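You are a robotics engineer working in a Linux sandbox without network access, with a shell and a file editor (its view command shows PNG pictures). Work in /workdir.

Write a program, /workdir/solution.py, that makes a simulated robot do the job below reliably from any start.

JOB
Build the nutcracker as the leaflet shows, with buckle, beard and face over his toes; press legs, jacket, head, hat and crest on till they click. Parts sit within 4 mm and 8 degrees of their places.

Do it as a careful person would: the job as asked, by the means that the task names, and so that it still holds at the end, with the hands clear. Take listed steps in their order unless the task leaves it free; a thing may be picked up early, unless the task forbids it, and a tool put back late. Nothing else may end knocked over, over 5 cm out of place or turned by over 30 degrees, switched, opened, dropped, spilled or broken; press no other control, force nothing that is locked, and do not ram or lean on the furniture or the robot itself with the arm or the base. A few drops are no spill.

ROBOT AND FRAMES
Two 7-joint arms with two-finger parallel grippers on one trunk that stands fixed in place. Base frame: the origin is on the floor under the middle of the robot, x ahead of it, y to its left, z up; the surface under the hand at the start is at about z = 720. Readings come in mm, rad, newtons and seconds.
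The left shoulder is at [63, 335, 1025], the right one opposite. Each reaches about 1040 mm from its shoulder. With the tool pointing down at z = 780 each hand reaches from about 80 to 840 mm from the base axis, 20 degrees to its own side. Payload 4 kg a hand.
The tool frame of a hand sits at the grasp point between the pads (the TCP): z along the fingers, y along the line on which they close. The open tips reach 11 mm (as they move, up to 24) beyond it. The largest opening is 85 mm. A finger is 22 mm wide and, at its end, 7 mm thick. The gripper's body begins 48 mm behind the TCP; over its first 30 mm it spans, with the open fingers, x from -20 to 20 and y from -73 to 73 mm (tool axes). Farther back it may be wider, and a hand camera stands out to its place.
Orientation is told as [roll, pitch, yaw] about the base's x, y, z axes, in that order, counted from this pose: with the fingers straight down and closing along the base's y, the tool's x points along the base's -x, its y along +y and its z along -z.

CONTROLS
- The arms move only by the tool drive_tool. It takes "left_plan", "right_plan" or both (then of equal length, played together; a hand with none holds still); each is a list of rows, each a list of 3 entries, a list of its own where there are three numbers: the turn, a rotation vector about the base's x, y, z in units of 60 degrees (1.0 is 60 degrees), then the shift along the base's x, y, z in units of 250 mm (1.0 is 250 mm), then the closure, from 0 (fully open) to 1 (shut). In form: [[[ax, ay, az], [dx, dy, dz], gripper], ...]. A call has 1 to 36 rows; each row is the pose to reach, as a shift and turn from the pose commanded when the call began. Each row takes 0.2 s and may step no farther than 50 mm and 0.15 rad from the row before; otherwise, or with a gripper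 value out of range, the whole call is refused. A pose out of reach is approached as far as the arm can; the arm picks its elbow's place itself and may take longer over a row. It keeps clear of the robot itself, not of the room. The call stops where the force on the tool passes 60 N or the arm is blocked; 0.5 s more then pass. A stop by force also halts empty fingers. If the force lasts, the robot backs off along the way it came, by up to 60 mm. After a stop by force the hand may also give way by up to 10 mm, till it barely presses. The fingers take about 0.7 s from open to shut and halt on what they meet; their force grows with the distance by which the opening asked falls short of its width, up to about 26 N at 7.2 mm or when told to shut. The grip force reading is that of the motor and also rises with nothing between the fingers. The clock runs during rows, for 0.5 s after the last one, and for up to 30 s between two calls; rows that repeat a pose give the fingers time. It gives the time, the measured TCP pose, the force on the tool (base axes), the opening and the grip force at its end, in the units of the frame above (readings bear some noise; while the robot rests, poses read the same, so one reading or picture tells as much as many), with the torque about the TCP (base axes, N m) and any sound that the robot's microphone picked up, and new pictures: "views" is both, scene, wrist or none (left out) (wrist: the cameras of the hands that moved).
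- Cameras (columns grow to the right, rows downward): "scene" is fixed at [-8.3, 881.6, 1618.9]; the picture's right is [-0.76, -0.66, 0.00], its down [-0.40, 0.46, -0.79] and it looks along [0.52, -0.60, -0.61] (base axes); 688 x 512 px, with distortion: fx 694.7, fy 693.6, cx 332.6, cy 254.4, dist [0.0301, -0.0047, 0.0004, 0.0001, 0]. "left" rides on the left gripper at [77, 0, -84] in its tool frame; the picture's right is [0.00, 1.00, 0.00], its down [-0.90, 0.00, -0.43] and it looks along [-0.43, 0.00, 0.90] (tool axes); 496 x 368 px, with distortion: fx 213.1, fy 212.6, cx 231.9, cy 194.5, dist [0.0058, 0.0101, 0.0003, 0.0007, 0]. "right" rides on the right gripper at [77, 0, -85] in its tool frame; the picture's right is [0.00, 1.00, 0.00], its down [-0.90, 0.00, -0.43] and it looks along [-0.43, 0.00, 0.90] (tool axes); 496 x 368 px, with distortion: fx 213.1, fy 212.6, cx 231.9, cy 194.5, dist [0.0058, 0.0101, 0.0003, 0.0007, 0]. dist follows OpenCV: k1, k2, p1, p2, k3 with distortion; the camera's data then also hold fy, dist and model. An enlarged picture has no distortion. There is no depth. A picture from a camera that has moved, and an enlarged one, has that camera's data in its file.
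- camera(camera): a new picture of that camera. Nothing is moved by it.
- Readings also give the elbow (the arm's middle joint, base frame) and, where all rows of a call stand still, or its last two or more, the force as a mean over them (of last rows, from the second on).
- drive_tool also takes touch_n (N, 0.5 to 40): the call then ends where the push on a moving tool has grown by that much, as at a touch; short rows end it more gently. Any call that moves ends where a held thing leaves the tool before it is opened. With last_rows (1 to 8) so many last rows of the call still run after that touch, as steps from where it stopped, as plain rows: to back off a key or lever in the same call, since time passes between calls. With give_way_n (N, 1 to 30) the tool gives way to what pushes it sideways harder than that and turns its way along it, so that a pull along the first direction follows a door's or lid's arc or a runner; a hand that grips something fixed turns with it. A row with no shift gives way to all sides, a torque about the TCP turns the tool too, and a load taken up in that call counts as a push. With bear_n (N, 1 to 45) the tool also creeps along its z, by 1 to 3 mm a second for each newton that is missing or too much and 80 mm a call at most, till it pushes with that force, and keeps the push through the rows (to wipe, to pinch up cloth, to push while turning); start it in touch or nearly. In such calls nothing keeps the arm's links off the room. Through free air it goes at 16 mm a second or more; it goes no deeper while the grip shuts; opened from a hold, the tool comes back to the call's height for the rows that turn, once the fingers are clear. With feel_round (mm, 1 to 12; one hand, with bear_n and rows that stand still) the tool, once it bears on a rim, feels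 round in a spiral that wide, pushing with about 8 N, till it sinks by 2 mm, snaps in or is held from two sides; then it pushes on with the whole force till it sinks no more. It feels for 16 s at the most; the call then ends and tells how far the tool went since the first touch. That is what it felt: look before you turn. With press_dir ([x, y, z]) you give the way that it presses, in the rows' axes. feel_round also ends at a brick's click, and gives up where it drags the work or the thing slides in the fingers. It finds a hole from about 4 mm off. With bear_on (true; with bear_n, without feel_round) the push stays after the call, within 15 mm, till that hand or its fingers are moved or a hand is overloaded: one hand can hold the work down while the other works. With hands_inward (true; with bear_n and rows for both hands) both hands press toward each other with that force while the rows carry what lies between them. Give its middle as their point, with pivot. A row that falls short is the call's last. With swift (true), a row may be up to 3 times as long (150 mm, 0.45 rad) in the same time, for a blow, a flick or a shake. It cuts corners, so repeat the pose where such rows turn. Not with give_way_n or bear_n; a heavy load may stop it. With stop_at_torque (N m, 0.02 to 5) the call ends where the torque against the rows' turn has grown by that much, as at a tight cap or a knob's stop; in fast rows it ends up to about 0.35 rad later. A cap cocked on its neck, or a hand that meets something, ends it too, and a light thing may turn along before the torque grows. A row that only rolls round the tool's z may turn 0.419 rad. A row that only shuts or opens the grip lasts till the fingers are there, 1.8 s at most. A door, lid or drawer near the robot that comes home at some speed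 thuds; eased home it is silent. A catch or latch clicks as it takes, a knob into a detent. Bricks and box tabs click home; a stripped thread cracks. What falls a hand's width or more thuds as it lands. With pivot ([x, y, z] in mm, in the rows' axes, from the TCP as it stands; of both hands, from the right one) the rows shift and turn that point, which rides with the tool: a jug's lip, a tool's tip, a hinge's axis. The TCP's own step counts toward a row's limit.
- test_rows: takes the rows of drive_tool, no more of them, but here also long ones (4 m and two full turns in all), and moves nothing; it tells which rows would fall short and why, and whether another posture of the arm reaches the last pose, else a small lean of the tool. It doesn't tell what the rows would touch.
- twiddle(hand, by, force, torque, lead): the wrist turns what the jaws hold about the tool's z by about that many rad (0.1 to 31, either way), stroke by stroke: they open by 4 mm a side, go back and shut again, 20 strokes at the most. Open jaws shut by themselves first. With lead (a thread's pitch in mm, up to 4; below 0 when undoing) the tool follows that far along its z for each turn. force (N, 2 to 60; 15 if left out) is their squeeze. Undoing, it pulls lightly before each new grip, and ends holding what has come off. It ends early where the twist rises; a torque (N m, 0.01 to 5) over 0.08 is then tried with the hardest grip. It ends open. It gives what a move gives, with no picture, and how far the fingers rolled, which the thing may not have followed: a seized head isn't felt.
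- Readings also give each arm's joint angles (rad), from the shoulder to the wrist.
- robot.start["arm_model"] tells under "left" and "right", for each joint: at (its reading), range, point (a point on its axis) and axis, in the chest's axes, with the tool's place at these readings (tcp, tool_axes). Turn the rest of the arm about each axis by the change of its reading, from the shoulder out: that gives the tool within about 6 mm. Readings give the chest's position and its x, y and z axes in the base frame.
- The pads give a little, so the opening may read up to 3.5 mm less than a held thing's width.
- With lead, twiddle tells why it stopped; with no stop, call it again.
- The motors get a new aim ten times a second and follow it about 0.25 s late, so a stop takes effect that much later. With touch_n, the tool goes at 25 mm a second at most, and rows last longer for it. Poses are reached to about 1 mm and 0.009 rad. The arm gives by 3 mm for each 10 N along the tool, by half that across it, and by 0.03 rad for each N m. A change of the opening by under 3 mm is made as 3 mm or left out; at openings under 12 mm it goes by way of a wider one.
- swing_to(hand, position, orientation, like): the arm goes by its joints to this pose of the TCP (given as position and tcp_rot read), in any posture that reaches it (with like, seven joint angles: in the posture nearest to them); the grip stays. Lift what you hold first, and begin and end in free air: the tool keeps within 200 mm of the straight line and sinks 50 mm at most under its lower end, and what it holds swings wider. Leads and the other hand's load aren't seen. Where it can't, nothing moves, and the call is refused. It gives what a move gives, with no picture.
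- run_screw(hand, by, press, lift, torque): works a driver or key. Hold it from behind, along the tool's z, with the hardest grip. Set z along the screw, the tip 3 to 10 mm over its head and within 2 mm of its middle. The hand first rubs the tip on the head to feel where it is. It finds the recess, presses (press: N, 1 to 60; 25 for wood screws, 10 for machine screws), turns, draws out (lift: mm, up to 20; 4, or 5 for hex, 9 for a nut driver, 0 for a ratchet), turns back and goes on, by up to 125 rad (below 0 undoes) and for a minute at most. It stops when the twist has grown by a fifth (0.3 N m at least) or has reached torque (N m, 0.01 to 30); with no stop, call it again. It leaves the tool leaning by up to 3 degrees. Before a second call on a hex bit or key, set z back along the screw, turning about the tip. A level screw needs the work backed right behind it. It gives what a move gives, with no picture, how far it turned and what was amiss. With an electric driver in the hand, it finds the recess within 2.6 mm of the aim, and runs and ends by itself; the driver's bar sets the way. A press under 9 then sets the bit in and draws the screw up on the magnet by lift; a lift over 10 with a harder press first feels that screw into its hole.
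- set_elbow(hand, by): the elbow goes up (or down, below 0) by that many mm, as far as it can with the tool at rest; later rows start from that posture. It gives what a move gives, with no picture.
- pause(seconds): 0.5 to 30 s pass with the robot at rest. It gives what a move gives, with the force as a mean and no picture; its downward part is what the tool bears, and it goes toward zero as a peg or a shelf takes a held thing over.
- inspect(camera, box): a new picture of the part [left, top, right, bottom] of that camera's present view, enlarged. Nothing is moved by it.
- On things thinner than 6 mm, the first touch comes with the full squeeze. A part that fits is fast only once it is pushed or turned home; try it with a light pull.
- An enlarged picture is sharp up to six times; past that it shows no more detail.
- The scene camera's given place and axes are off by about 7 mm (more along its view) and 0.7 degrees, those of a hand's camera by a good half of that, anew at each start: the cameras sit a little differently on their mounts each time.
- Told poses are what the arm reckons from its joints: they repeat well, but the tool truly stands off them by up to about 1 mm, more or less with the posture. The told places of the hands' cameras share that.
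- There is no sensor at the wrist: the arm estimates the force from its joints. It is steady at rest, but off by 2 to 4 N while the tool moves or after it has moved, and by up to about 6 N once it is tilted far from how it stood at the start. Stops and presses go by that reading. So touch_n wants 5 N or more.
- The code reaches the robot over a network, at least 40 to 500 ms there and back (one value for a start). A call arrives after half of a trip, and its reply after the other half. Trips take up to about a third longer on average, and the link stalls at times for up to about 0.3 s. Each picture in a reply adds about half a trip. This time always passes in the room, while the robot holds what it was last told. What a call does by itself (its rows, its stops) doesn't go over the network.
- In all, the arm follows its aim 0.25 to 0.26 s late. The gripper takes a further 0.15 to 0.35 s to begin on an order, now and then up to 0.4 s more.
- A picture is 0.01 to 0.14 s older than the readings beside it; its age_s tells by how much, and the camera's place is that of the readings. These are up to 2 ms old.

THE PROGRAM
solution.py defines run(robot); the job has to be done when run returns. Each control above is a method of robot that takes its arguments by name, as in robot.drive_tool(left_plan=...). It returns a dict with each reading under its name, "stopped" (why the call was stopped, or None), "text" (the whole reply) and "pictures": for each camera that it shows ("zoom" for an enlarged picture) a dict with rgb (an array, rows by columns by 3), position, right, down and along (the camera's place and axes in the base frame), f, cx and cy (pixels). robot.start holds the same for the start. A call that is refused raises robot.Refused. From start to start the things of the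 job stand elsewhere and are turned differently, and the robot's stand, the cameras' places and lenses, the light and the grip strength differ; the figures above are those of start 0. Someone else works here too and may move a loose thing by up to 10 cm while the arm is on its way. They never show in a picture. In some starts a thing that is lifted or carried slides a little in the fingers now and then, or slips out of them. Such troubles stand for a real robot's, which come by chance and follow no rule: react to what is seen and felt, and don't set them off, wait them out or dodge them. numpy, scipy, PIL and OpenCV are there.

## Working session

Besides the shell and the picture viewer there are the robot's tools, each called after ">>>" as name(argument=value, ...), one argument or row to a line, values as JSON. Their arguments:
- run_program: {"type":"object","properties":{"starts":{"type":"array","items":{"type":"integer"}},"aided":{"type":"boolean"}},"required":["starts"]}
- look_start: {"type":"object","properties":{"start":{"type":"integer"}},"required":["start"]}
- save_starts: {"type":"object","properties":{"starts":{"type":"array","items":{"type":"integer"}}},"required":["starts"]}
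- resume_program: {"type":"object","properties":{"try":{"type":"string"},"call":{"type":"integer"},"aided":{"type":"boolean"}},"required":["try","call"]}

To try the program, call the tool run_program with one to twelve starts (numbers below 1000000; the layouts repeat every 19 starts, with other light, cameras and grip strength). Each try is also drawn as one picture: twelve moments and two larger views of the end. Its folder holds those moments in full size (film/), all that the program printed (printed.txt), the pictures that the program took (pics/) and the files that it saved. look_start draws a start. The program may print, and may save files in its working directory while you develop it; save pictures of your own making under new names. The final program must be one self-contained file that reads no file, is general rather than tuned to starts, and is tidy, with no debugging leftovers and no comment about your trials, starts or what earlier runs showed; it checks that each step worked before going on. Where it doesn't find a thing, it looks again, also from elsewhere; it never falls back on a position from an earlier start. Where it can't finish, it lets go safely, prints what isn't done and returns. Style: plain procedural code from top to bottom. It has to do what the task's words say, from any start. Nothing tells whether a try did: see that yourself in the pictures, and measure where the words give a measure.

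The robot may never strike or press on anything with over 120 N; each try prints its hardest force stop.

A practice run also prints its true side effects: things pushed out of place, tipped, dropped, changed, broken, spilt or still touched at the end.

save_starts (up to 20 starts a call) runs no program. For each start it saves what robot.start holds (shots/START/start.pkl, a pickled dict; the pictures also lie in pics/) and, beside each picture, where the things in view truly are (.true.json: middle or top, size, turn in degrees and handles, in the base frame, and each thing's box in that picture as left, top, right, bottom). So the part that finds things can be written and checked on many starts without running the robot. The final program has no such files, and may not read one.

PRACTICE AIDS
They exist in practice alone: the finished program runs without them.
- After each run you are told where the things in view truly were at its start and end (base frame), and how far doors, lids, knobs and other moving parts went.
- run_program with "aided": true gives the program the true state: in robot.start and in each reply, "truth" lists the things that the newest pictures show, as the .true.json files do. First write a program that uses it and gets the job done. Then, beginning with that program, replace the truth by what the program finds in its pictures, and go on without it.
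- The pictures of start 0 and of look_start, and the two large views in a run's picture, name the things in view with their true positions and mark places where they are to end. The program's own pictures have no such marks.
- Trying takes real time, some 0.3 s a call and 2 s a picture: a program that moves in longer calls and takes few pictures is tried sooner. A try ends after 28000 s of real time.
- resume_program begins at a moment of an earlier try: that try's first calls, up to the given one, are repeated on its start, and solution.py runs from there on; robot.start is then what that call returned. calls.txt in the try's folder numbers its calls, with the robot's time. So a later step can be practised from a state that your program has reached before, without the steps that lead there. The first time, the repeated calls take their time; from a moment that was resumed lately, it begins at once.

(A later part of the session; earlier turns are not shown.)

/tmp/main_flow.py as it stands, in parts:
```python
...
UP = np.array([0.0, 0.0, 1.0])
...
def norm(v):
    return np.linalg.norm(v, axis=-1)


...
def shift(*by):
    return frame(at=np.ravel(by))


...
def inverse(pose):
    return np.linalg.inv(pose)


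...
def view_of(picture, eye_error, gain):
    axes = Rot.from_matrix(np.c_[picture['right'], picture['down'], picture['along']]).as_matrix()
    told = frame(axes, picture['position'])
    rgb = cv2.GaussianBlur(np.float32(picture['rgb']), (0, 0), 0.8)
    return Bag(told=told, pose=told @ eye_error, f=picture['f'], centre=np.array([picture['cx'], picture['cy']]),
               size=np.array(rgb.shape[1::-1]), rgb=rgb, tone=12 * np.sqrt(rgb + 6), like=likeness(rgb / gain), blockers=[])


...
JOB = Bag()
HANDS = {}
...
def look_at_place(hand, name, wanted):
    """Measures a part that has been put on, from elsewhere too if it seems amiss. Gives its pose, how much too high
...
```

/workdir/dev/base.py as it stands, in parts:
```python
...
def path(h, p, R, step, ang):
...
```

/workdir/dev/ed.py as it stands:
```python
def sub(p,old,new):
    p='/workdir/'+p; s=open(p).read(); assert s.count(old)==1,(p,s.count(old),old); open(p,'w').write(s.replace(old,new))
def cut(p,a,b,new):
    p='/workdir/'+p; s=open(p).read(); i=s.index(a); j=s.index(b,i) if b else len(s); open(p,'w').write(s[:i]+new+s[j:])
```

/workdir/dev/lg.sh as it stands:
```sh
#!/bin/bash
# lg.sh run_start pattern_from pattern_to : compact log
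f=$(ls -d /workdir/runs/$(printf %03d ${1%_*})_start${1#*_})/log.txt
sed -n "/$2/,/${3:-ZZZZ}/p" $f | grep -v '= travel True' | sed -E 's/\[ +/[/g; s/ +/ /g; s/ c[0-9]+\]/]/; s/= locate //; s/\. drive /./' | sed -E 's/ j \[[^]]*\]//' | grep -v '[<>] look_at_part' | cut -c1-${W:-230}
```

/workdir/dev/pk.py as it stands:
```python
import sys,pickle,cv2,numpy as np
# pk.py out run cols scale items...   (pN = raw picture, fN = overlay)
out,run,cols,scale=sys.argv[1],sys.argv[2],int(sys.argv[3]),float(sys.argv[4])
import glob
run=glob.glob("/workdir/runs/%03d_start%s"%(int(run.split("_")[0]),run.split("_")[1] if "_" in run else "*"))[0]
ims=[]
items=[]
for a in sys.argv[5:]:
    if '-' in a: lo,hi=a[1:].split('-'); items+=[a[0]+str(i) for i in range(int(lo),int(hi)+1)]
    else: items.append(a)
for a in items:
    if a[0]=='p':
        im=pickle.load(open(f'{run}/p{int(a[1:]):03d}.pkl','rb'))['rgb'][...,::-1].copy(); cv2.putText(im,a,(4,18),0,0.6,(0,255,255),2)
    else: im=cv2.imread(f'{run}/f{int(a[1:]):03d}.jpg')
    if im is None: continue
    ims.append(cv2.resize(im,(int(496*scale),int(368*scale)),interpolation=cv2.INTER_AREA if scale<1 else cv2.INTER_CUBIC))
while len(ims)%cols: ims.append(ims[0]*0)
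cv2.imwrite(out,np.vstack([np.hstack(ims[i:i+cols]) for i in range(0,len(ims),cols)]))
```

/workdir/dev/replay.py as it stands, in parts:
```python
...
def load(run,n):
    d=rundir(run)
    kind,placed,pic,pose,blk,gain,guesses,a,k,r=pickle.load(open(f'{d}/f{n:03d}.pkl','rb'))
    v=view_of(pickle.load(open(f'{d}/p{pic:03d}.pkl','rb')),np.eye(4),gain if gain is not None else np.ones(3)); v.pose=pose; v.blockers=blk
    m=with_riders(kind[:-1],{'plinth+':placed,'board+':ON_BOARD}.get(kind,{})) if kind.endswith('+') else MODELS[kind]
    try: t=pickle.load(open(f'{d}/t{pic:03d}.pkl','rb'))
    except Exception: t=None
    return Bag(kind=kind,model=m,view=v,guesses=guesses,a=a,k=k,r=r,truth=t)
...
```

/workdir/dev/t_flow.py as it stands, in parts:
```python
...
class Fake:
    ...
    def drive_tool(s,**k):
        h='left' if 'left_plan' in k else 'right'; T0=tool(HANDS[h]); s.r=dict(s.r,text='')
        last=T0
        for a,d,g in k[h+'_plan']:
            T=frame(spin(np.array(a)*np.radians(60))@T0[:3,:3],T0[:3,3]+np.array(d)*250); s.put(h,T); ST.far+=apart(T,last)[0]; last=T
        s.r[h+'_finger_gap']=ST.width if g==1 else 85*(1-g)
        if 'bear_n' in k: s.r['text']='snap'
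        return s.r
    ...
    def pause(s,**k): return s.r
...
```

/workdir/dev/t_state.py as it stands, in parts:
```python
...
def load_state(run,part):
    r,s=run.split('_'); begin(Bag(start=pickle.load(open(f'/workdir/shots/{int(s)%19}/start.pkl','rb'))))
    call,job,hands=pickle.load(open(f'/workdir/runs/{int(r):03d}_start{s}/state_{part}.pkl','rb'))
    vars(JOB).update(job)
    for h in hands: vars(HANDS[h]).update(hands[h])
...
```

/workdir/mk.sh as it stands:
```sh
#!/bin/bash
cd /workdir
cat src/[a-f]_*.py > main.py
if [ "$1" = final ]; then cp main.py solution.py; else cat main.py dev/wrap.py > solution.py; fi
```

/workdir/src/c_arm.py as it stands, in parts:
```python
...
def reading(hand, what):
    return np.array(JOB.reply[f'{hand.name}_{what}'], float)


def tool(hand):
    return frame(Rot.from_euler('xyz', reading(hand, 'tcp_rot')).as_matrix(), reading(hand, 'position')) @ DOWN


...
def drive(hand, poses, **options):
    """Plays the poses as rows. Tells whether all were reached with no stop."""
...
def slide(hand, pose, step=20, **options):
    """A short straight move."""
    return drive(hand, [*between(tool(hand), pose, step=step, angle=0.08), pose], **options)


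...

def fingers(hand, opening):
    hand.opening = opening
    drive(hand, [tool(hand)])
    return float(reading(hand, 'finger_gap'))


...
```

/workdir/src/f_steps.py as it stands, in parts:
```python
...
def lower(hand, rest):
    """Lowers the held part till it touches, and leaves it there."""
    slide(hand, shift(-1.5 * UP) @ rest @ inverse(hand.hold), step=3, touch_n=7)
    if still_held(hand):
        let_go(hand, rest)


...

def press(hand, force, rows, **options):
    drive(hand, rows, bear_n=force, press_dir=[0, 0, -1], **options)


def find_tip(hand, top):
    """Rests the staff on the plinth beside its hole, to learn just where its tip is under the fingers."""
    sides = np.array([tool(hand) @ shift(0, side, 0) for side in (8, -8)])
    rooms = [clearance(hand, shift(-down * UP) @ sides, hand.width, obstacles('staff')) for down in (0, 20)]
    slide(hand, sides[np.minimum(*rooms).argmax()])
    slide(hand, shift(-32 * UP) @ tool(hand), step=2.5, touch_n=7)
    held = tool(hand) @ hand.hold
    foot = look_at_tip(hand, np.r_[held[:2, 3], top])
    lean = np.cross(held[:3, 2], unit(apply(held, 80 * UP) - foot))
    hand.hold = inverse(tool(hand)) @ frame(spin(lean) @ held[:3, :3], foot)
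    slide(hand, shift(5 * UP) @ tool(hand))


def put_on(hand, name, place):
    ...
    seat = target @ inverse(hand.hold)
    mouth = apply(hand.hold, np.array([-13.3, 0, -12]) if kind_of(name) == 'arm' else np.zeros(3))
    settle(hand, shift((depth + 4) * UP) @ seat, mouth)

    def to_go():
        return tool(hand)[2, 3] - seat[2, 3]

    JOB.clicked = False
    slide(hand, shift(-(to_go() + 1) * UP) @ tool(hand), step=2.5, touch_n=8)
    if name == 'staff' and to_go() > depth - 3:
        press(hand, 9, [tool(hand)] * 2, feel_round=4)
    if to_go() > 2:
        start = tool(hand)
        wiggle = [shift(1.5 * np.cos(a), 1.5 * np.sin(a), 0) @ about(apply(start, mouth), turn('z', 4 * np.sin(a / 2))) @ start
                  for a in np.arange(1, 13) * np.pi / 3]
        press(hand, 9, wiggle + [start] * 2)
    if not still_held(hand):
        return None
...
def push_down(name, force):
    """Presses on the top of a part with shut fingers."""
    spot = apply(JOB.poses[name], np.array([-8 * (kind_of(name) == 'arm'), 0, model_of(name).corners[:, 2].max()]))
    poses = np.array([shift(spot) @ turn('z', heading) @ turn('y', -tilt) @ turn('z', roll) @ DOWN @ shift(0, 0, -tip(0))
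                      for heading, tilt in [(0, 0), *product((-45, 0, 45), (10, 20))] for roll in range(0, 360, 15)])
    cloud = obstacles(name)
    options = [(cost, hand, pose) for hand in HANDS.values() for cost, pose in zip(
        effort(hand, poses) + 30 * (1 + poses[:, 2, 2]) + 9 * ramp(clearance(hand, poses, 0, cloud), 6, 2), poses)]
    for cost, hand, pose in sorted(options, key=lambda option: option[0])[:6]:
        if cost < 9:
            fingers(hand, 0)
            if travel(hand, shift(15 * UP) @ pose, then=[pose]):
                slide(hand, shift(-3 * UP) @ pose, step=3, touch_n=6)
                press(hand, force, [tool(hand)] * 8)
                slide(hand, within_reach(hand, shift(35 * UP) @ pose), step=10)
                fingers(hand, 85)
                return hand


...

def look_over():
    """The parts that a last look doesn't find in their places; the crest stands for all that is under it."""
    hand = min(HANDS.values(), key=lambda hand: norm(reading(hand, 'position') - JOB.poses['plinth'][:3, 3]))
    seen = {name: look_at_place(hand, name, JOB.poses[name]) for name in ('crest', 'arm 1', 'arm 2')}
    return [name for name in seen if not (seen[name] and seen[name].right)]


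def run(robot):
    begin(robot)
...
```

View /workdir/runs/031_start11/film.png

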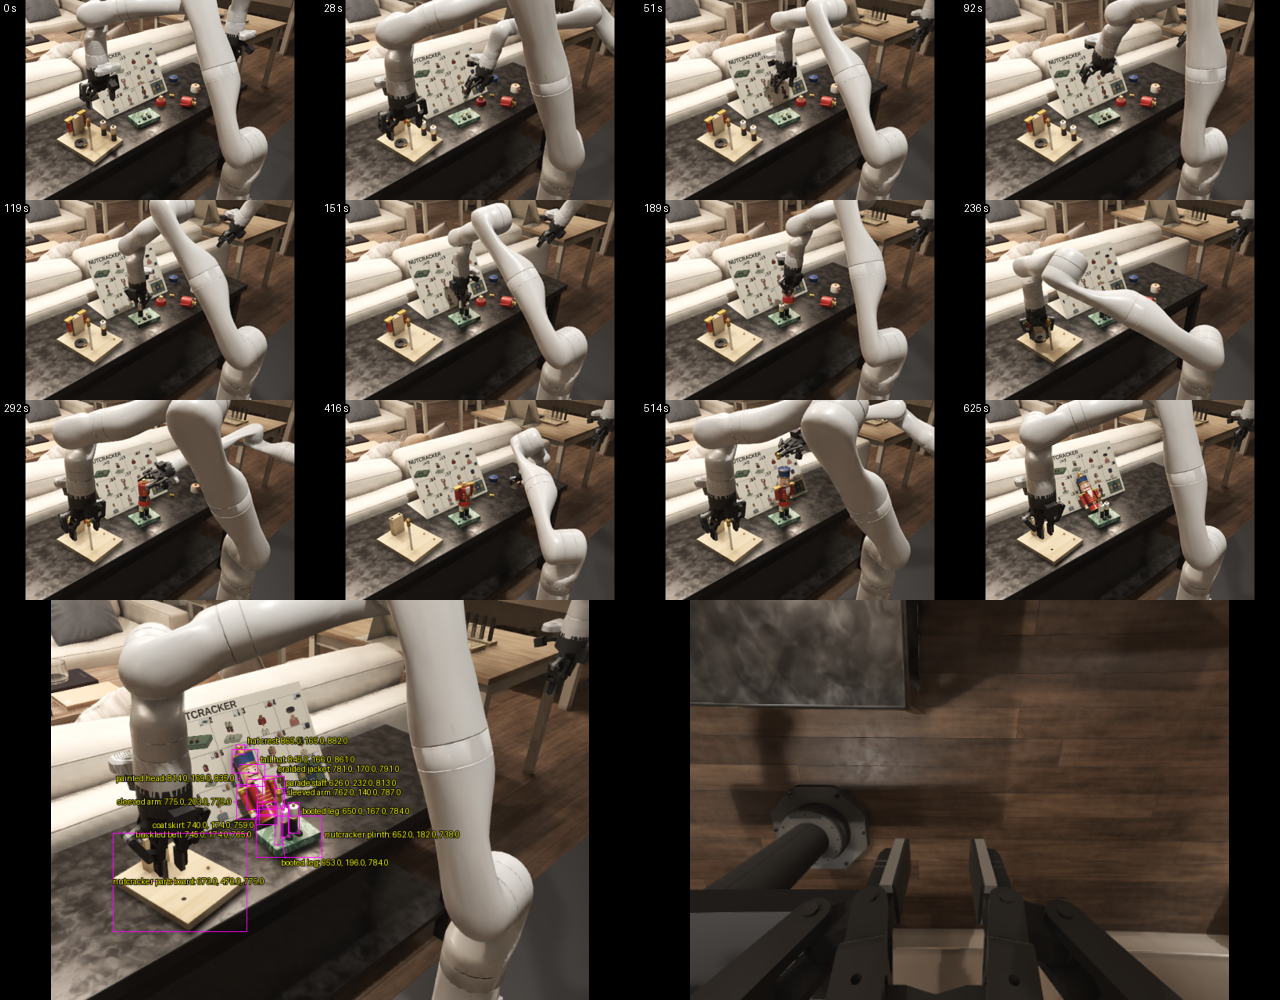

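```bash
cd /workdir && W=200 dev/lg.sh 31_11 'fit_part crest' 'fit_part staff' | tail -n +27 | head -30; for s in 12 13 14 16 17; do echo == $s;  W=200 dev/lg.sh 31_$s 'fit_part crest' 'fit_part staff' | grep -A7 "\.[lr] .*touch_n': 8" | grep '\] \.[lr]' | head -6; W=200 dev/lg.sh 31_$s 'fit_part crest' 'fit_part staff' | grep 'plan crest' | tail -1; done
```

```text
[311 t518] f122 p97 crest q0.78 e0.81 c0.73 n1 [651.2 181.7 1016.4][-0.2 -0.2 97.5] ERR [-0.8 -0.3 1.5] yaw -0 tilt 0/1
[311 t518] f123 p97 crest q0.78 e0.82 c0.74 n170 [651.2 181.9 1016.4][-0.2 -0.2 97.5] ERR [-0.8 -0.2 1.6] yaw -0 tilt 0/1
[311 t518] f124 p97 crest q0.79 e0.82 c0.74 n96 [651.3 182. 1016.5][-0.4 -0.1 117.7] ERR [-0.8 -0.1 1.6] yaw -0 tilt 0/1
[311 t518] = look_at_load True hold [-17.6 -0.2 -24.8]zyz[0. 75.6 0.1]
[311 t518] < holds_steady True
[312 t518] .r 2 [653.9 162.2 1036.6] F [-0.1 -2.5 -2.2] gap 18.8 
[313 t520] .r 7 {'touch_n': 8} [654. 162.2 1024.6] F [0.6 -2.5 3.7] gap 18.8 
[314 t522] .r 8 {'bear_n': 22} [654.4 162.4 1023.2] F [-0.3 -4.4 20.9] gap 18.8 ['heard: snap']
[315 t524] .r 1 [653.9 161.8 1022.7] F [-1.4 -1.5 -0.7] gap 33.2 
[316 t526] .r 7 [662.2 99.3 1018.1] F [0.2 -1.2 0.2] gap 33.2 
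[316 t528] < put_on on
[316 t528] > make_sure right crest
[317 t528] f125 p98 crest q0.28 e0.45 c0.14 n1 [651.5 181. 1001.1][-0.5 -0.1 -97.1] ERR [-51.4 6. 5.3] yaw -0 tilt 1/15
[317 t528] f126 p98 crest q0.32 e0.49 c0.16 n1 [648.3 184.4 997.7][-0.9 -1.8 -96.5] ERR [-54.4 9.8 1.8] yaw -0 tilt 2/15
[319 t528] .r 8 [641.3 117.8 1055.6] F [-1.5 -1.9 -0.8] gap 33.2 
[320 t531] .r 8 [621.1 136.5 1093. ] F [-2. -2.3 -1.8] gap 33.2 ['heard: thud']
[321 t534] .r 3 [617.9 138.8 1096.9] F [-2. 0.2 -1.3] gap 33.2 
[322 t535] f127 p99 crest q0.01 e0.38 c0.00 n1 [652.1 181.6 1000.8][-0.2 0.5 -97.5] ERR [-212.9 16.5 133. ] yaw -0 tilt 1/45
[322 t535] f128 p99 crest q0.01 e0.37 c0.00 n1 [649.9 180.2 1004.9][-1. 1.5 -97.8] ERR [-214.9 14.8 137.1] yaw 0 tilt 2/45
[324 t535] .r 5 [616.1 130. 1092.3] F [-1.5 -0.9 -1.1] gap 33.2 
[325 t537] f129 p100 crest q0.18 e0.44 c0.05 n1 [651.8 180.8 1000.7][-0.9 0.1 -97.3] ERR [-213. 15.8 132.9] yaw -0 tilt 1/45
[325 t537] f130 p100 crest q0.18 e0.44 c0.05 n1 [652.9 180.8 1003.4][2.5 1.3 -96.3] ERR [-212.8 15.6 135.5] yaw -0 tilt 3/45
[325 t537] = look_at_place None
The crest has clicked on but seems out of place.
[325 t537] < make_sure True
[325 t537] > fit_part staff
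== 12
[369 t754] .r 7 {'touch_n': 8} [665.9 6.2 1018.8] F [2. -1.4 3.4] gap 18.8 
[370 t756] .r 8 {'bear_n': 22} [665.5 7. 1010.7] F [1.6 -0.1 18.3] gap 18.8 ['heard: snap']
[371 t759] .r 1 [665.6 7.1 1010.2] F [1.4 -0.3 0.5] gap 33.2 
[372 t761] .r 7 [667.6 -30.4 1050. ] F [0.9 -0.9 0.4] gap 33.2 
[360 t742] = plan crest right w18.8 lean0 tilt 90 at [666.8 6.1 1018.4] goal 12 end [664.1 26.3 1000. ][0. 0. 95.8]
== 13
[323 t515] .r 7 {'touch_n': 8} [657.3 56.5 1019.1] F [0.7 4. 6.1] gap 18.7 
[324 t517] .r 8 {'bear_n': 22} [657.5 57.4 1017.2] F [0.2 3. 21.8] gap 18.7 ['heard: snap']
[325 t519] .r 1 [657.6 57.2 1017.1] F [0.9 4.7 3.3] gap 33.3 
[326 t520] .r 8 [665.5 -1.6 1029.1] F [0.5 4.4 2.9] gap 33.3 
[314 t502] = plan crest right w18.7 lean0 tilt 90 at [659.1 58. 1019.6] goal 16 end [654.7 76.8 1000.7][0. 0. -79.7]
== 14
[334 t534] .r 7 {'touch_n': 8} [652.4 16.2 1023. ] F [1.9 -2.3 2.3] gap 18.4 
[335 t536] .r 8 {'bear_n': 22} [652.5 16.7 1015.7] F [0.9 -1.6 19.8] gap 18.4 ['heard: snap']
[336 t538] .r 1 [652.4 16.7 1015.6] F [0.7 -1.8 -1.4] gap 32.8 
[337 t540] .r 7 [661.5 -15. 1055.1] F [3.1 0.3 -0.3] gap 32.8 
[325 t522] = plan crest right w18.4 lean0 tilt 76 at [650.3 15.5 1023.2] goal 4 end [647.3 34.1 1000.5][0. 0. -79.1]
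== 16
[319 t525] .l 7 {'touch_n': 8} [622.5 203.3 1019.3] F [0.4 1.1 3. ] gap 18.7 
[320 t527] .l 8 {'bear_n': 22} [622.9 203.8 1011.2] F [0.3 1.3 18.4] gap 18.7 ['heard: snap']
[321 t530] .l 1 [622.9 204. 1011.1] F [0.5 0.5 0.8] gap 33.1 
[322 t531] .l 8 [618.5 198.8 1066.5] F [0.4 0.2 -1. ] gap 33.1 
[310 t513] = plan crest left w18.7 lean0 tilt 90 at [622.7 204.3 1019.2] goal 16 end [636.9 217.8 1000.3][0. 0. -134.2]
== 17
[324 t566] .r 7 {'touch_n': 8} [635.4 122.7 1019.7] F [0.7 -0.3 4.7] gap 18.8 
[325 t568] .r 8 {'bear_n': 22} [634.9 123.6 1012.3] F [0.3 -1.5 17.9] gap 18.8 ['heard: snap']
[326 t570] .r 1 [634.7 123.5 1012.1] F [0.9 -0.3 1.6] gap 33.3 
[327 t572] .r 8 [637.6 116.6 1062.1] F [2.1 1.4 1.2] gap 33.3 
[315 t556] = plan crest right w18.8 lean0 tilt 90 at [636.6 121. 1019.2] goal 14 end [633. 140. 1000.1][0. 0. 102.]
```

```bash
cd /workdir && sed -n '312,322p' runs/031_start11/calls.txt | cut -c1-900; grep -n '^\[31[3-9] ' runs/031_start11/log.txt | cut -c1-420; sed -n 1,60p dev/wrap.py | cut -c1-260
```

```text
312 519.8 s drive_tool
313 521.9 s drive_tool
314 524.1 s drive_tool
315 526.2 s drive_tool
316 528.2 s drive_tool
317 528.4 s inspect
318 528.8 s test_rows
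319 531.2 s drive_tool
320 533.5 s drive_tool
321 534.7 s drive_tool
322 534.9 s inspect
597:[313 t520 c119]   . drive r 7 {'touch_n': 8} [ 654.   162.2 1024.6] F [ 0.6 -2.5  3.7] gap 18.8 j [ 0.1  1.1 -0.5  0.9 -1.   1.1 -1.3] 
598:[314 t522 c119]   . drive r 8 {'bear_n': 22} [ 654.4  162.4 1023.2] F [-0.3 -4.4 20.9] gap 18.8 j [ 0.1  1.1 -0.5  0.9 -1.   1.1 -1.3] ['heard: snap']
599:[315 t524 c119]   . drive r 1  [ 653.9  161.8 1022.7] F [-1.4 -1.5 -0.7] gap 33.2 j [ 0.1  1.1 -0.5  0.9 -1.   1.1 -1.3] 
600:[316 t526 c119]   . drive r 7  [ 662.2   99.3 1018.1] F [ 0.2 -1.2  0.2] gap 33.2 j [ 0.   1.1 -0.5  0.9 -1.   1.2 -1.2] 
601:[316 t528 c119]  < put_on on
602:[316 t528 c119]  > make_sure right crest
603:[317 t528 c119]    = locate f125 p98 crest q0.28 e0.45 c0.14 n1 [ 651.5  181.  1001.1][ -0.5  -0.1 -97.1] ERR [-51.4   6.    5.3] yaw -0 tilt 1/15
604:[317 t528 c119]    = locate f126 p98 crest q0.32 e0.49 c0.16 n1 [648.3 184.4 997.7][ -0.9  -1.8 -96.5] ERR [-54.4   9.8   1.8] yaw -0 tilt 2/15
605:[319 t528 c120]     . drive r 8  [ 641.3  117.8 1055.6] F [-1.5 -1.9 -0.8] gap 33.2 j [-0.1  0.9 -1.   1.2 -0.   0.6  0.3] 


# ================= development only: logging =================
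import pickle as _pk, time as _tm, os as _os, sys as _sys
np.set_printoptions(precision=1, suppress=True, linewidth=200)
_N = Bag(call=0, pic=0, fit=0, depth=0, t0=_tm.process_time())
def _d(T):
    if T[2, 2] > 0.7: r = Rot.from_matrix(T[:3, :3]).as_euler('xyz', degrees=True)
    else: r = Rot.from_matrix(T[:3, :3]).as_euler('ZYZ', degrees=True)
    return f"{T[:3, 3]}{'' if T[2, 2] > 0.7 else 'zyz'}{r}"
def _log(*a): print(f"[{_N.call} t{JOB.reply.get('time', 0):.0f} c{_tm.process_time() - _N.t0:.0f}]" + ' ' * _N.depth, *a, flush=True)
class _Rec:
    def __init__(self, robot): self.r = robot; self.start = robot.start; self.Refused = robot.Refused
    def __getattr__(self, k):
        def call(**kw):
            _N.call += 1
            try: r = getattr(self.r, k)(**kw)
            except self.Refused as e:
                _log('REFUSED', k, e); raise
            if k == 'inspect':
                _N.pic += 1
                _pk.dump(r['pictures']['zoom'], open(f'p{_N.pic:03d}.pkl', 'wb'))
                _N.truth = r.get('truth')
                if _N.truth is not None: _pk.dump(r['truth'], open(f't{_N.pic:03d}.pkl', 'wb'))
            elif k == 'test_rows':
                if 'every row is in reach' not in r['text']: _log('test:', r['text'][:260].replace('\n', ' / '))
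            else:
                h = kw.get('hand') or ('right' if 'right_plan' in kw else 'left')
                ex = [l for l in r['text'].split('\n') if l and not l.startswith(('left_', 'right_', 'chest', 'time', 'left joints', 'right joints', 'truth'))]
                o = {a: b for a, b in kw.items() if 'plan' not in a and a not in ('press_dir', 'swift')}
                _log('.', k[:5], h[0], len(kw.get(h + '_plan', [])), o or '', np.array(r[h + '_position']), 'F', np.array(r[h + '_force']), 'gap', r[h + '_finger_gap'], 'j', np.array(r[h + '_joint angles']), ex or '')
            return r
        return call
def _trace(name, show):
    f = globals()[name]
    def g(*a, **k):
        if show is None: _log('>', name, *[x.name if hasattr(x, 'side') else x for x in a if isinstance(x, (str, bool, int, float)) or hasattr(x, 'side')])
        _N.depth += 1
        try: r = f(*a, **k)
        finally: _N.depth -= 1
        if show is not None: _log('=', name, show(r, *a, **k))
        elif r is not None: _log('<', name, r)
        return r
    globals()[name] = g
def _overlay(model, pose, view):
    im = (255 * (view.rgb / 255) ** 0.8).astype(np.uint8)
    for u, v in project(view, apply(pose, visible(model, pose, view, 900).edge))[0]: cv2.circle(im, (int(u + .5), int(v + .5)), 0, (0, 255, 0), 1)
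    return im
_WORD = dict(leaflet='leaflet', board='board', plinth='plinth', leg='leg', skirt='skirt', belt='belt', jacket='jacket', arm='arm', head='head', hat='tall hat', crest='crest', staff='staff')
def _err(kind, pose):
    kind = kind.rstrip('+')
    if not getattr(_N, 'truth', None) or kind not in _WORD: return ''
    c = apply(pose, MODELS[kind].middle)
    ts = [t for t in _N.truth if t['name'].endswith(_WORD[kind])]
    if not ts: return 'ERR unseen'
    t = min(ts, key=lambda t: norm(c - t['centre']))
    yaw = (np.degrees(np.arctan2(pose[1, 0], pose[0, 0])) - t['yaw'] + 180) % 360 - 180
    step = ALIKE.get(kind, 360); yaw = (yaw + step / 2) % step - step / 2
    return f"ERR {c - t['centre']} yaw {yaw:.0f} tilt {np.degrees(np.arccos(pose[2, 2].clip(-1, 1))):.0f}/{t['tilt']}"
def _show_locate(r, model, view, guesses, *a, **k):
```

```bash
cd /workdir && cat > /tmp/a.py <<'E'
exec(open('/workdir/dev/t_state.py').read())
load_state('31_11','crest'); np.set_printoptions(precision=2)
h=HANDS['right']
for i in (96,97,98,99):
    v=view_of(pickle.load(open(f'/workdir/runs/031_start11/p{i:03d}.pkl','rb')),np.eye(4),h.gain)
    T=v.told@inverse(h.mount); print(i,T[:3,3],T[:3,2],T[:3,1])
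E
python3 /tmp/a.py; python3 dev/pk.py /tmp/a.png 31_11 3 1.0 p96-98; ls runs/031_start11/ | grep -v '^[fpt][0-9]'; ls runs/031_start11/pics | head -5
```

```text
96 [ 649.01  198.32 1080.08] [-0.12  0.96 -0.25] [-0.99 -0.13 -0.01]
97 [ 653.83  163.54 1039.86] [-0.13  0.96 -0.25] [-0.99 -0.13 -0.  ]
98 [ 662.57  100.58 1018.13] [-0.13  0.96 -0.25] [-0.99 -0.13 -0.  ]
99 [ 618.34  139.24 1096.83] [ 0.49  0.42 -0.76] [-0.13  0.9   0.41]
calls.txt
film
film.png
log.txt
pics
printed.txt
solution.py
state_arm1.pkl
state_arm2.pkl
state_belt.pkl
state_crest.pkl
state_hat.pkl
state_head.pkl
state_jacket.pkl
state_leg1.pkl
state_leg2.pkl
state_skirt.pkl
state_staff.pkl
000_left.json
000_left.png
000_right.json
000_right.png
000_scene.json
```

View /tmp/a.png

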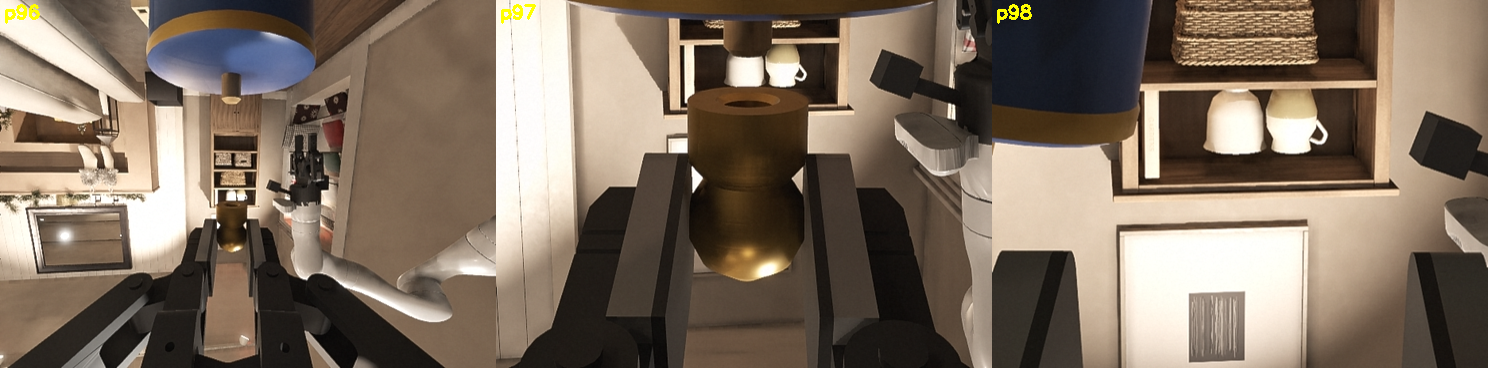

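```bash
cd /workdir && cat > solution.py <<'E'
import numpy as np
def run(robot):
    def show(tag,r): print(tag,r['right_position'],r['right_force'],r['right_finger_gap'],r['stopped'],[l for l in r['text'].split('\n') if not l.startswith(('left_','right_','chest','time','truth'))])
    show('start',robot.start)
    g=1-33/85
    show('open',robot.drive_tool(right_plan=[[[0,0,0],[0,0,0],g]]))
    show('still',robot.drive_tool(right_plan=[[[0,0,0],[0,0,0],g]]*4))
    d=np.array([0.13,-0.96,0.25])/250
    for k in range(4):
        show('back7',robot.drive_tool(right_plan=[[[0,0,0],(d*7).tolist(),g]]*2))
    show('back37',robot.drive_tool(right_plan=[[[0,0,0],(d*18).tolist(),g],[[0,0,0],(d*37).tolist(),g],[[0,0,0],(d*37).tolist(),g]]))
    show('pause',robot.pause(seconds=2))
E
```

```text
(no output)
```

>>> resume_program(
  try="031_start11",
  call=314,
  aided=true,
)

```text
start 11: the program ran to its end; ended at 535 s after 8 calls; force stops 0; side effects: none; picture: runs/032_start11/film.png
truly, at the start (base frame, mm): nutcracker plinth middle [651.0, 182.0, 738.0], turned -96.0 degrees; coat skirt middle [702.0, 21.0, 746.0], turned -63.0 degrees; buckled belt middle [667.0, 515.0, 746.0], turned -78.0 degrees; sleeved arm middle [753.0, 455.0, 795.0], turned -78.0 degrees; sleeved arm middle [740.0, 517.0, 795.0], turned 102.0 degrees; parade staff middle [611.0, 498.0, 810.0], turned -78.0 degrees; booted leg middle [602.0, 394.0, 780.0], turned -78.0 degrees; booted leg middle [661.0, 406.0, 780.0], turned -78.0 degrees; braided jacket middle [587.0, -72.0, 747.0], turned 69.0 degrees; painted head middle [671.0, -228.0, 746.0], turned -58.0 degrees; tall hat middle [836.0, -210.0, 744.0], turned -105.0 degrees; hat crest middle [717.0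, -82.0, 729.0], turned 27.0 degrees; nutcracker parts board middle [673.0, 470.0, 775.0], turned -78.0 degrees
truly, at the end (base frame, mm): nutcracker plinth middle [652.0, 182.0, 738.0], turned -96.0 degrees; coat skirt middle [656.0, 181.0, 840.0], turned 84.0 degrees; buckled belt middle [657.0, 181.0, 848.0], turned -96.0 degrees; sleeved arm middle [668.0, 212.0, 876.0], turned 85.0 degrees; sleeved arm middle [661.0, 149.0, 876.0], turned -96.0 degrees; parade staff middle [611.0, 498.0, 810.0], turned -78.0 degrees; booted leg middle [650.0, 167.0, 784.0], turned -141.0 degrees; booted leg middle [653.0, 196.0, 784.0], turned -112.0 degrees; braided jacket middle [672.0, 180.0, 890.0], turned -95.0 degrees; painted head middle [676.0, 179.0, 945.0], turned -98.0 degrees; tall hat middle [687.0, 177.0, 983.0], turned -140.0 degrees; hat crest middle [694.0, 176.0, 1012.0], turned -82.0 degrees; nutcracker leaflet middle [868.0, 109.0, 853.0], turned -89.0 degrees; nutcracker parts board middle [673.0, 470.0, 775.0], turned -78.0 degrees
start [654.3, 162.3, 1023.0] [-0.3, -4.4, 20.9] 18.8 None ["right joints allow a turn about the tool's z of: [1.745, -5.061]", 'heard: snap']
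open [654.7, 163.1, 1022.4] [-0.9, -2.1, -0.4] 33.2 None ["right joints allow a turn about the tool's z of: [1.745, -5.061]"]
still [654.7, 163.1, 1022.6] [-0.7, -2.0, -0.3] 33.2 None ["right joints allow a turn about the tool's z of: [1.745, -5.061]"]
back7 [654.2, 157.6, 1016.2] [-1.4, 0.6, 11.9] 33.2 None ["right joints allow a turn about the tool's z of: [1.745, -5.061]"]
back7 [655.3, 150.2, 1017.0] [-1.0, -0.3, 10.1] 33.2 None ["right joints allow a turn about the tool's z of: [1.745, -5.061]"]
back7 [656.6, 143.4, 1017.2] [-1.2, 0.7, 9.0] 33.2 None ["right joints allow a turn about the tool's z of: [1.745, -5.061]"]
back7 [657.8, 136.7, 1017.5] [-1.3, -1.2, 7.2] 33.2 None ["right joints allow a turn about the tool's z of: [1.745, -5.061]"]
back37 [663.3, 99.9, 1019.2] [-0.3, -2.4, -1.1] 33.2 None ["right joints allow a turn about the tool's z of: [1.745, -5.061]"]
pause [663.3, 100.1, 1019.3] [-0.2, -2.2, -1.1] 33.2 None []
```

```bash
cd /workdir && cat > solution.py <<'E'
import numpy as np
def run(robot):
    def show(tag,r): print(tag,r['right_position'],r['right_force'],r['right_finger_gap'],r['stopped'],[l for l in r['text'].split('\n') if not l.startswith(('left_','right_','chest','time','truth','right joints'))])
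    show('start',robot.start)
    g=1-33/85; Z=[0,0,0]
    show('pause',robot.pause(seconds=1))
    show('still shut',robot.drive_tool(right_plan=[[Z,Z,1]]*3))
    show('up .5',robot.drive_tool(right_plan=[[Z,[0,0,0.5/250],1]]*3))
    for k in range(5):
        show('up 3',robot.drive_tool(right_plan=[[Z,[0,0,3/250],1]]*3))
    show('open',robot.drive_tool(right_plan=[[Z,Z,g]]))
    d=np.array([0.13,-0.96,0.25])/250
    for k in range(2):
        show('back7',robot.drive_tool(right_plan=[[Z,(d*7).tolist(),g]]*2))
E
```

```text
(no output)
```

>>> resume_program(
  try="031_start11",
  call=314,
  aided=true,
)

```text
start 11: the program ran to its end; ended at 538 s after 11 calls; force stops 0; side effects: none; picture: runs/033_start11/film.png
truly, at the start (base frame, mm): nutcracker plinth middle [651.0, 182.0, 738.0], turned -96.0 degrees; coat skirt middle [702.0, 21.0, 746.0], turned -63.0 degrees; buckled belt middle [667.0, 515.0, 746.0], turned -78.0 degrees; sleeved arm middle [753.0, 455.0, 795.0], turned -78.0 degrees; sleeved arm middle [740.0, 517.0, 795.0], turned 102.0 degrees; parade staff middle [611.0, 498.0, 810.0], turned -78.0 degrees; booted leg middle [602.0, 394.0, 780.0], turned -78.0 degrees; booted leg middle [661.0, 406.0, 780.0], turned -78.0 degrees; braided jacket middle [587.0, -72.0, 747.0], turned 69.0 degrees; painted head middle [671.0, -228.0, 746.0], turned -58.0 degrees; tall hat middle [836.0, -210.0, 744.0], turned -105.0 degrees; hat crest middle [717.0, -82.0, 729.0], turned 27.0 degrees; nutcracker parts board middle [673.0, 470.0, 775.0], turned -78.0 degrees
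truly, at the end (base frame, mm): nutcracker plinth middle [652.0, 182.0, 738.0], turned -96.0 degrees; coat skirt middle [652.0, 182.0, 838.0], turned 83.0 degrees; buckled belt middle [650.0, 182.0, 846.0], turned -98.0 degrees; sleeved arm middle [656.0, 213.0, 874.0], turned 83.0 degrees; sleeved arm middle [648.0, 151.0, 874.0], turned -97.0 degrees; parade staff middle [611.0, 498.0, 810.0], turned -78.0 degrees; booted leg middle [650.0, 167.0, 784.0], turned -141.0 degrees; booted leg middle [653.0, 196.0, 784.0], turned -112.0 degrees; braided jacket middle [656.0, 181.0, 890.0], turned -97.0 degrees; painted head middle [648.0, 183.0, 944.0], turned -100.0 degrees; tall hat middle [652.0, 182.0, 984.0], turned -142.0 degrees; hat crest middle [652.0, 182.0, 1013.0], turned -84.0 degrees; nutcracker leaflet middle [868.0, 109.0, 853.0], turned -89.0 degrees; nutcracker parts board middle [673.0, 470.0, 775.0], turned -78.0 degrees
start [654.3, 162.3, 1023.0] [-0.3, -4.4, 20.9] 18.8 None ['heard: snap']
pause [654.3, 162.4, 1023.0] [-0.2, -4.5, 20.7] 18.8 None []
still shut [654.3, 162.4, 1023.0] [-0.3, -4.5, 21.0] 18.8 None []
up .5 [654.3, 162.4, 1023.0] [0.0, -4.5, 20.8] 18.8 None []
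up 3 [654.7, 162.5, 1023.1] [-0.5, -3.3, 17.1] 18.8 None []
up 3 [654.1, 162.4, 1023.1] [-0.2, -2.2, 13.8] 18.8 None []
up 3 [654.5, 162.3, 1023.2] [-0.7, -1.9, 10.7] 18.8 None []
up 3 [654.4, 162.6, 1023.3] [-0.5, -1.8, 7.4] 18.8 None []
up 3 [654.7, 162.4, 1023.3] [-0.8, -0.8, 4.6] 18.8 None []
open [654.5, 162.3, 1023.2] [0.8, -0.9, -1.7] 33.2 None []
back7 [655.6, 155.3, 1020.0] [0.5, -1.1, -0.9] 33.2 None []
back7 [656.6, 148.7, 1022.1] [1.8, -1.3, -0.9] 33.2 None []
```

```bash
cd /workdir && python3 - <<'E'
import re,glob,numpy as np
for f in sorted(glob.glob('runs/031_start1[1-4]/log.txt')):
    L=[l for l in open(f)]
    part=None; D=[]
    for l in L:
        m=re.search(r'> fit_part (.*)',l)
        if m: part=m.group(1).strip()
        m=re.search(r'plan .* tilt (\d+)',l)
        if m: tilt=int(m.group(1))
        m=re.search(r"\. drive (\w) (\d+) (\{.*\})? *\[(.*?)\] F \[(.*?)\] gap (\S+)",l)
        if m: D.append((part,tilt if part else 0,m.group(3) or '',np.array(m.group(4).split(),float),np.array(m.group(5).split(),float),float(m.group(6)),int(m.group(2))))
    out=[]
    for i in range(1,len(D)-1):
        if D[i][6]==1 and D[i][5]>D[i-1][5]+5 and D[i-1][2]:
            d=D[i+1][3]-D[i][3]; h=np.hypot(*d[:2]); exp=np.sqrt(max(65**2-h*h,0))
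            out.append(f"{D[i][0]} t{D[i][1]} {'B' if 'bear' in D[i-1][2] else 'T'} F{D[i-1][4][2]-D[i][4][2]:.0f} short {exp-d[2]:.0f}")
    print(f[5:-8],'; '.join(out))
E
```

```text
031_start11 leg 1 t12 B F21 short 14; leg 2 t0 B F22 short 14; skirt t13 T F2 short -0; belt t0 T F4 short 0; jacket t76 B F23 short 15; arm 1 t5 B F9 short 8; arm 2 t16 T F3 short -0; head t38 B F23 short 14; hat t38 B F22 short 20; crest t76 B F22 short 20; staff t38 T F2 short -0
031_start12 leg 1 t12 B F20 short 16; leg 2 t5 B F21 short 15; skirt t12 T F1 short -0; belt t1 T F3 short -0; jacket t90 B F20 short 16; arm 1 t28 T F3 short -1; arm 2 t5 T F2 short 0; head t25 B F22 short 17; hat t25 B F20 short 19; crest t26 T F2 short -1; crest t90 B F18 short 13; staff t38 T F2 short -1
031_start13 leg 1 t12 B F18 short 12; leg 2 t0 B F19 short 13; skirt t12 T F2 short -1; belt t1 T F3 short 0; jacket t76 T F3 short -1; jacket t25 B F20 short 15; arm 1 t13 T F3 short -0; arm 2 t0 T F4 short -0; head t25 B F19 short 17; hat t25 B F19 short 15; crest t90 B F18 short 15; staff t50 T F2 short -1
031_start14 leg 1 t12 B F20 short 14; leg 2 t0 B F19 short 14; skirt t13 T F2 short -1; belt t0 T F3 short -0; jacket t76 B F21 short 18; arm 1 t1 T F4 short 2; arm 2 t25 T F3 short 0; head t25 B F20 short 17; hat t33 B F20 short 17; crest t76 B F21 short 17; staff t38 T F3 short -0
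```

```bash
cd /workdir && python3 - <<'E'
import sys; sys.path.insert(0,'dev')
from ed import *
sub('src/f_steps.py','''def press(hand, force, rows, **options):
    drive(hand, rows, bear_n=force, press_dir=[0, 0, -1], **options)


''','')
sub('src/c_arm.py','''def fingers(hand, opening):''','''def ease_off(hand):
    """Takes back the push that stays after a touch or a press, with which the next move would plunge."""
    height = tool(hand)[2, 3]
    for _ in range(5):
        push = reading(hand, 'force')[2] - hand.idle_force
        if push > 2 and tool(hand)[2, 3] < height + 0.8:
            slide(hand, shift(0.62 * push * UP) @ tool(hand))


def touch_down(hand, pose):
    """Goes slowly from free air down to this pose, or till the hand meets something."""
    hand.idle_force = reading(hand, 'force')[2]
    slide(hand, pose, step=2.5, touch_n=7.5)
    ease_off(hand)


def press(hand, force, rows, **options):
    drive(hand, rows, bear_n=force, press_dir=[0, 0, -1], **options)
    ease_off(hand)


def fingers(hand, opening):''')
sub('src/f_steps.py','''    slide(hand, shift(-1.5 * UP) @ rest @ inverse(hand.hold), step=3, touch_n=7)
''','''    touch_down(hand, shift(-1.5 * UP) @ rest @ inverse(hand.hold))
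''')
sub('src/f_steps.py','''    slide(hand, shift(-32 * UP) @ tool(hand), step=2.5, touch_n=7)
''','''    touch_down(hand, shift(-32 * UP) @ tool(hand))
''')
sub('src/f_steps.py','''    slide(hand, shift(-(to_go() + 1) * UP) @ tool(hand), step=2.5, touch_n=8)
''','''    touch_down(hand, shift(-(to_go() + 1) * UP) @ tool(hand))
''')
sub('src/f_steps.py','''                slide(hand, shift(-3 * UP) @ pose, step=3, touch_n=6)
''','''                touch_down(hand, shift(-3 * UP) @ pose)
''')
E
./mk.sh; W=200 dev/lg.sh 31_16 'fit_part staff' | tail -22;  W=200 dev/lg.sh 31_13 'fit_part staff' | tail -22 | grep -i crest
```

```text
[351 t588] f130 p109 crest q0.83 e0.78 c0.92 n1 [636.5 217.8 999.5][0.3 -0.3 -15. ] ERR [-0.6 -0.3 0.6] yaw 0 tilt 0/0
[351 t588] f131 p109 crest q0.84 e0.80 c0.92 n1 [636.3 217.6 999.6][-0.4 0.1 -15.1] ERR [-0.7 -0.3 0.7] yaw -0 tilt 0/0
[351 t588] = look_at_place [636.5 217.8 999.5][0.3 -0.3 -15. ] high 0.7 right True
[353 t588] .l 8 [587.3 233.6 1073.1] F [-0.7 0.6 0.3] gap 22.3 
[354 t591] .l 8 [559. 268.1 1036.5] F [-1.3 1. 0.9] gap 22.3 
[355 t594] .l 10 [541.1 288.9 967.7] F [-1.7 1. 0.4] gap 22.3 
[356 t596] f132 p110 arm q0.84 e0.79 c0.91 n1 [603.3 227.9 909.2][0.5 2.6 164.5] ERR [-1.3 0.1 0.3] yaw -0 tilt 3/4
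[356 t596] f133 p110 arm q0.85 e0.81 c0.93 n1 [603.5 228.1 910. ][0.1 6.7 164.6] ERR [1.5 -0.1 1.4] yaw -0 tilt 7/4
[356 t596] = look_at_place [603.3 227.9 909.2][0.5 2.6 164.5] high 0.4 right True
[357 t596] f134 p111 arm q0.00 e0.00 c0.00 n1 [668.3 209.2 908.8][0. 3. -15.] ERR [-0.4 -0.3 -0.1] yaw 0 tilt 3/4
[357 t596] f135 p111 arm q0.00 e0.00 c0.00 n1 [668.3 209.2 912.8][0. 3. -15.] ERR [-0.4 -0.3 3.9] yaw 0 tilt 3/4
[358 t596] f136 p112 arm q0.00 e0.00 c0.00 n1 [668.3 209.2 908.8][0. 3. -15.] ERR [-0.4 -0.3 -0.1] yaw 0 tilt 3/4
[358 t596] f137 p112 arm q0.00 e0.00 c0.00 n1 [668.3 209.2 912.8][0. 3. -15.] ERR [-0.4 -0.3 3.9] yaw 0 tilt 3/4
[359 t596] f138 p113 arm q0.00 e0.00 c0.00 n1 [668.3 209.2 908.8][0. 3. -15.] ERR [-0.4 -0.3 -0.1] yaw 0 tilt 3/4
[359 t596] f139 p113 arm q0.00 e0.00 c0.00 n1 [668.3 209.2 912.8][0. 3. -15.] ERR [-0.4 -0.3 3.9] yaw 0 tilt 3/4
[359 t596] = look_at_place None
All parts are on, but these seem out of place: arm 2.
[359 t596] > park left
[361 t596] .l 8 [467.3 496.7 989.9] F [-0.4 1. 1.2] gap 22.3 
[362 t601] .l 6 [430.3 599.7 1001. ] F [0.4 0.5 1.1] gap 22.3 
[362 t603] > park right
[364 t603] .r 3 [429.5 -600.5 1000. ] F [0.5 -0.8 2.7] gap 69.5 
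[352 t570] f129 p107 crest q0.00 e0.00 c0.00 n1 [655.2 76.5 1000. ][0. 0. 40.5] ERR [0.2 0.5 1.2] yaw 0 tilt 0/0
[352 t570] f130 p107 crest q0.00 e0.00 c0.00 n1 [655.2 76.5 1004. ][0. 0. 40.5] ERR [0.2 0.5 5.2] yaw 0 tilt 0/0
[355 t573] f131 p108 crest q0.85 e0.79 c0.93 n1 [654.9 76.1 1000.5][0.2 -0.5 40.4] ERR [-0.2 -0. 1.7] yaw 0 tilt 0/0
[355 t573] f132 p108 crest q0.85 e0.79 c0.94 n1 [654.9 76.3 1000.4][0.3 -0.7 40.2] ERR [-0.2 0.1 1.6] yaw 0 tilt 1/0
```

```bash
cd /workdir && python3 - <<'E'
import sys; sys.path.insert(0,'dev')
from ed import *
cut('src/f_steps.py','def look_over():','def run(robot):','''def look_over():
    """The parts that a last look doesn't find in their places; the crest stands for all that is under it."""
    hands = sorted(HANDS.values(), key=lambda hand: norm(reading(hand, 'position') - JOB.poses['plinth'][:3, 3]))
    return [name for name in ('crest', 'arm 1', 'arm 2')
            if not any((seen := look_at_place(hand, name, JOB.poses[name])) and seen.right for hand in hands)]


''')
E
./mk.sh; grep -H "> search_for\|slipped\|put_on blocked\|start_over" runs/03[01]*/log.txt runs/020*/log.txt runs/019*/log.txt | sed 's/runs.//; s/.log.txt//; s/  */ /g' | cut -c1-100
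```

```text
030_start6:[12 t10 c2] > search_for leaflet
030_start6:[79 t102 c17] > search_for leaflet
030_start7:[12 t9 c2] > search_for leaflet
030_start7:[80 t84 c16] > search_for leaflet
030_start8:[14 t11 c2] > search_for leaflet
030_start8:[80 t80 c17] > search_for leaflet
030_start8:The skirt slipped out of the right hand.
030_start8:[163 t201 c54] > search_for skirt
030_start8:[188 t238 c60] < put_on blocked
030_start8:The arm 2 slipped out of the left hand.
030_start8:[312 t453 c114] > search_for arm 2
031_start11:[133 t199 c55] < put_on blocked
031_start12:[135 t249 c51] < put_on blocked
031_start12:The jacket slipped out of the right hand.
031_start12:[184 t355 c76] > search_for jacket
031_start12:[237 t472 c96] < put_on blocked
031_start14:[141 t211 c52] < put_on blocked
031_start14:The crest slipped out of the right hand.
031_start14:[313 t508 c112] > search_for crest
031_start17:[129 t209 c53] < put_on blocked
020_start10:The arm 2 slipped out of the left hand.
020_start10:[245 t414 c96] > search_for arm 2
020_start10:[430 t823 c211] > search_for staff
020_start15:[352 t574 c121] < put_on blocked
020_start15:[363 t589 c123] < put_on blocked
020_start15:[374 t605 c125] < put_on blocked
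020_start15:[385 t621 c128] < put_on blocked
020_start15:[403 t646 c133] < put_on blocked
020_start15:[414 t660 c134] < put_on blocked
020_start15:[425 t675 c135] < put_on blocked
020_start15:[436 t689 c137] < put_on blocked
020_start15:[447 t706 c140] < put_on blocked
020_start15:[460 t723 c142] < put_on blocked
020_start15:[474 t743 c146] < put_on blocked
020_start15:[488 t764 c149] < put_on blocked
020_start15:[499 t779 c152] < put_on blocked
020_start15:[510 t795 c155] < put_on blocked
020_start15:[521 t811 c157] < put_on blocked
020_start15:[532 t827 c160] < put_on blocked
020_start15:[543 t842 c162] < put_on blocked
020_start15:[557 t863 c166] < put_on blocked
020_start15:[568 t878 c168] < put_on blocked
020_start15:[579 t895 c172] < put_on blocked
020_start4:[14 t14 c2] > search_for leaflet
020_start4:[95 t110 c40] > search_for head
020_start4:[210 t341 c78] > search_for plinth
020_start4:[222 t363 c81] > search_for plinth
020_start4:[234 t385 c84] > search_for plinth
020_start5:[12 t10 c2] > search_for leaflet
020_start5:[369 t645 c127] < put_on blocked
019_start18:[135 t220 c39] < put_on blocked
019_start4:[81 t89 c29] > search_for head
019_start4:[193 t296 c56] > search_for plinth
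019_start4:[205 t318 c60] > search_for plinth
019_start4:[217 t340 c62] > search_for plinth
```

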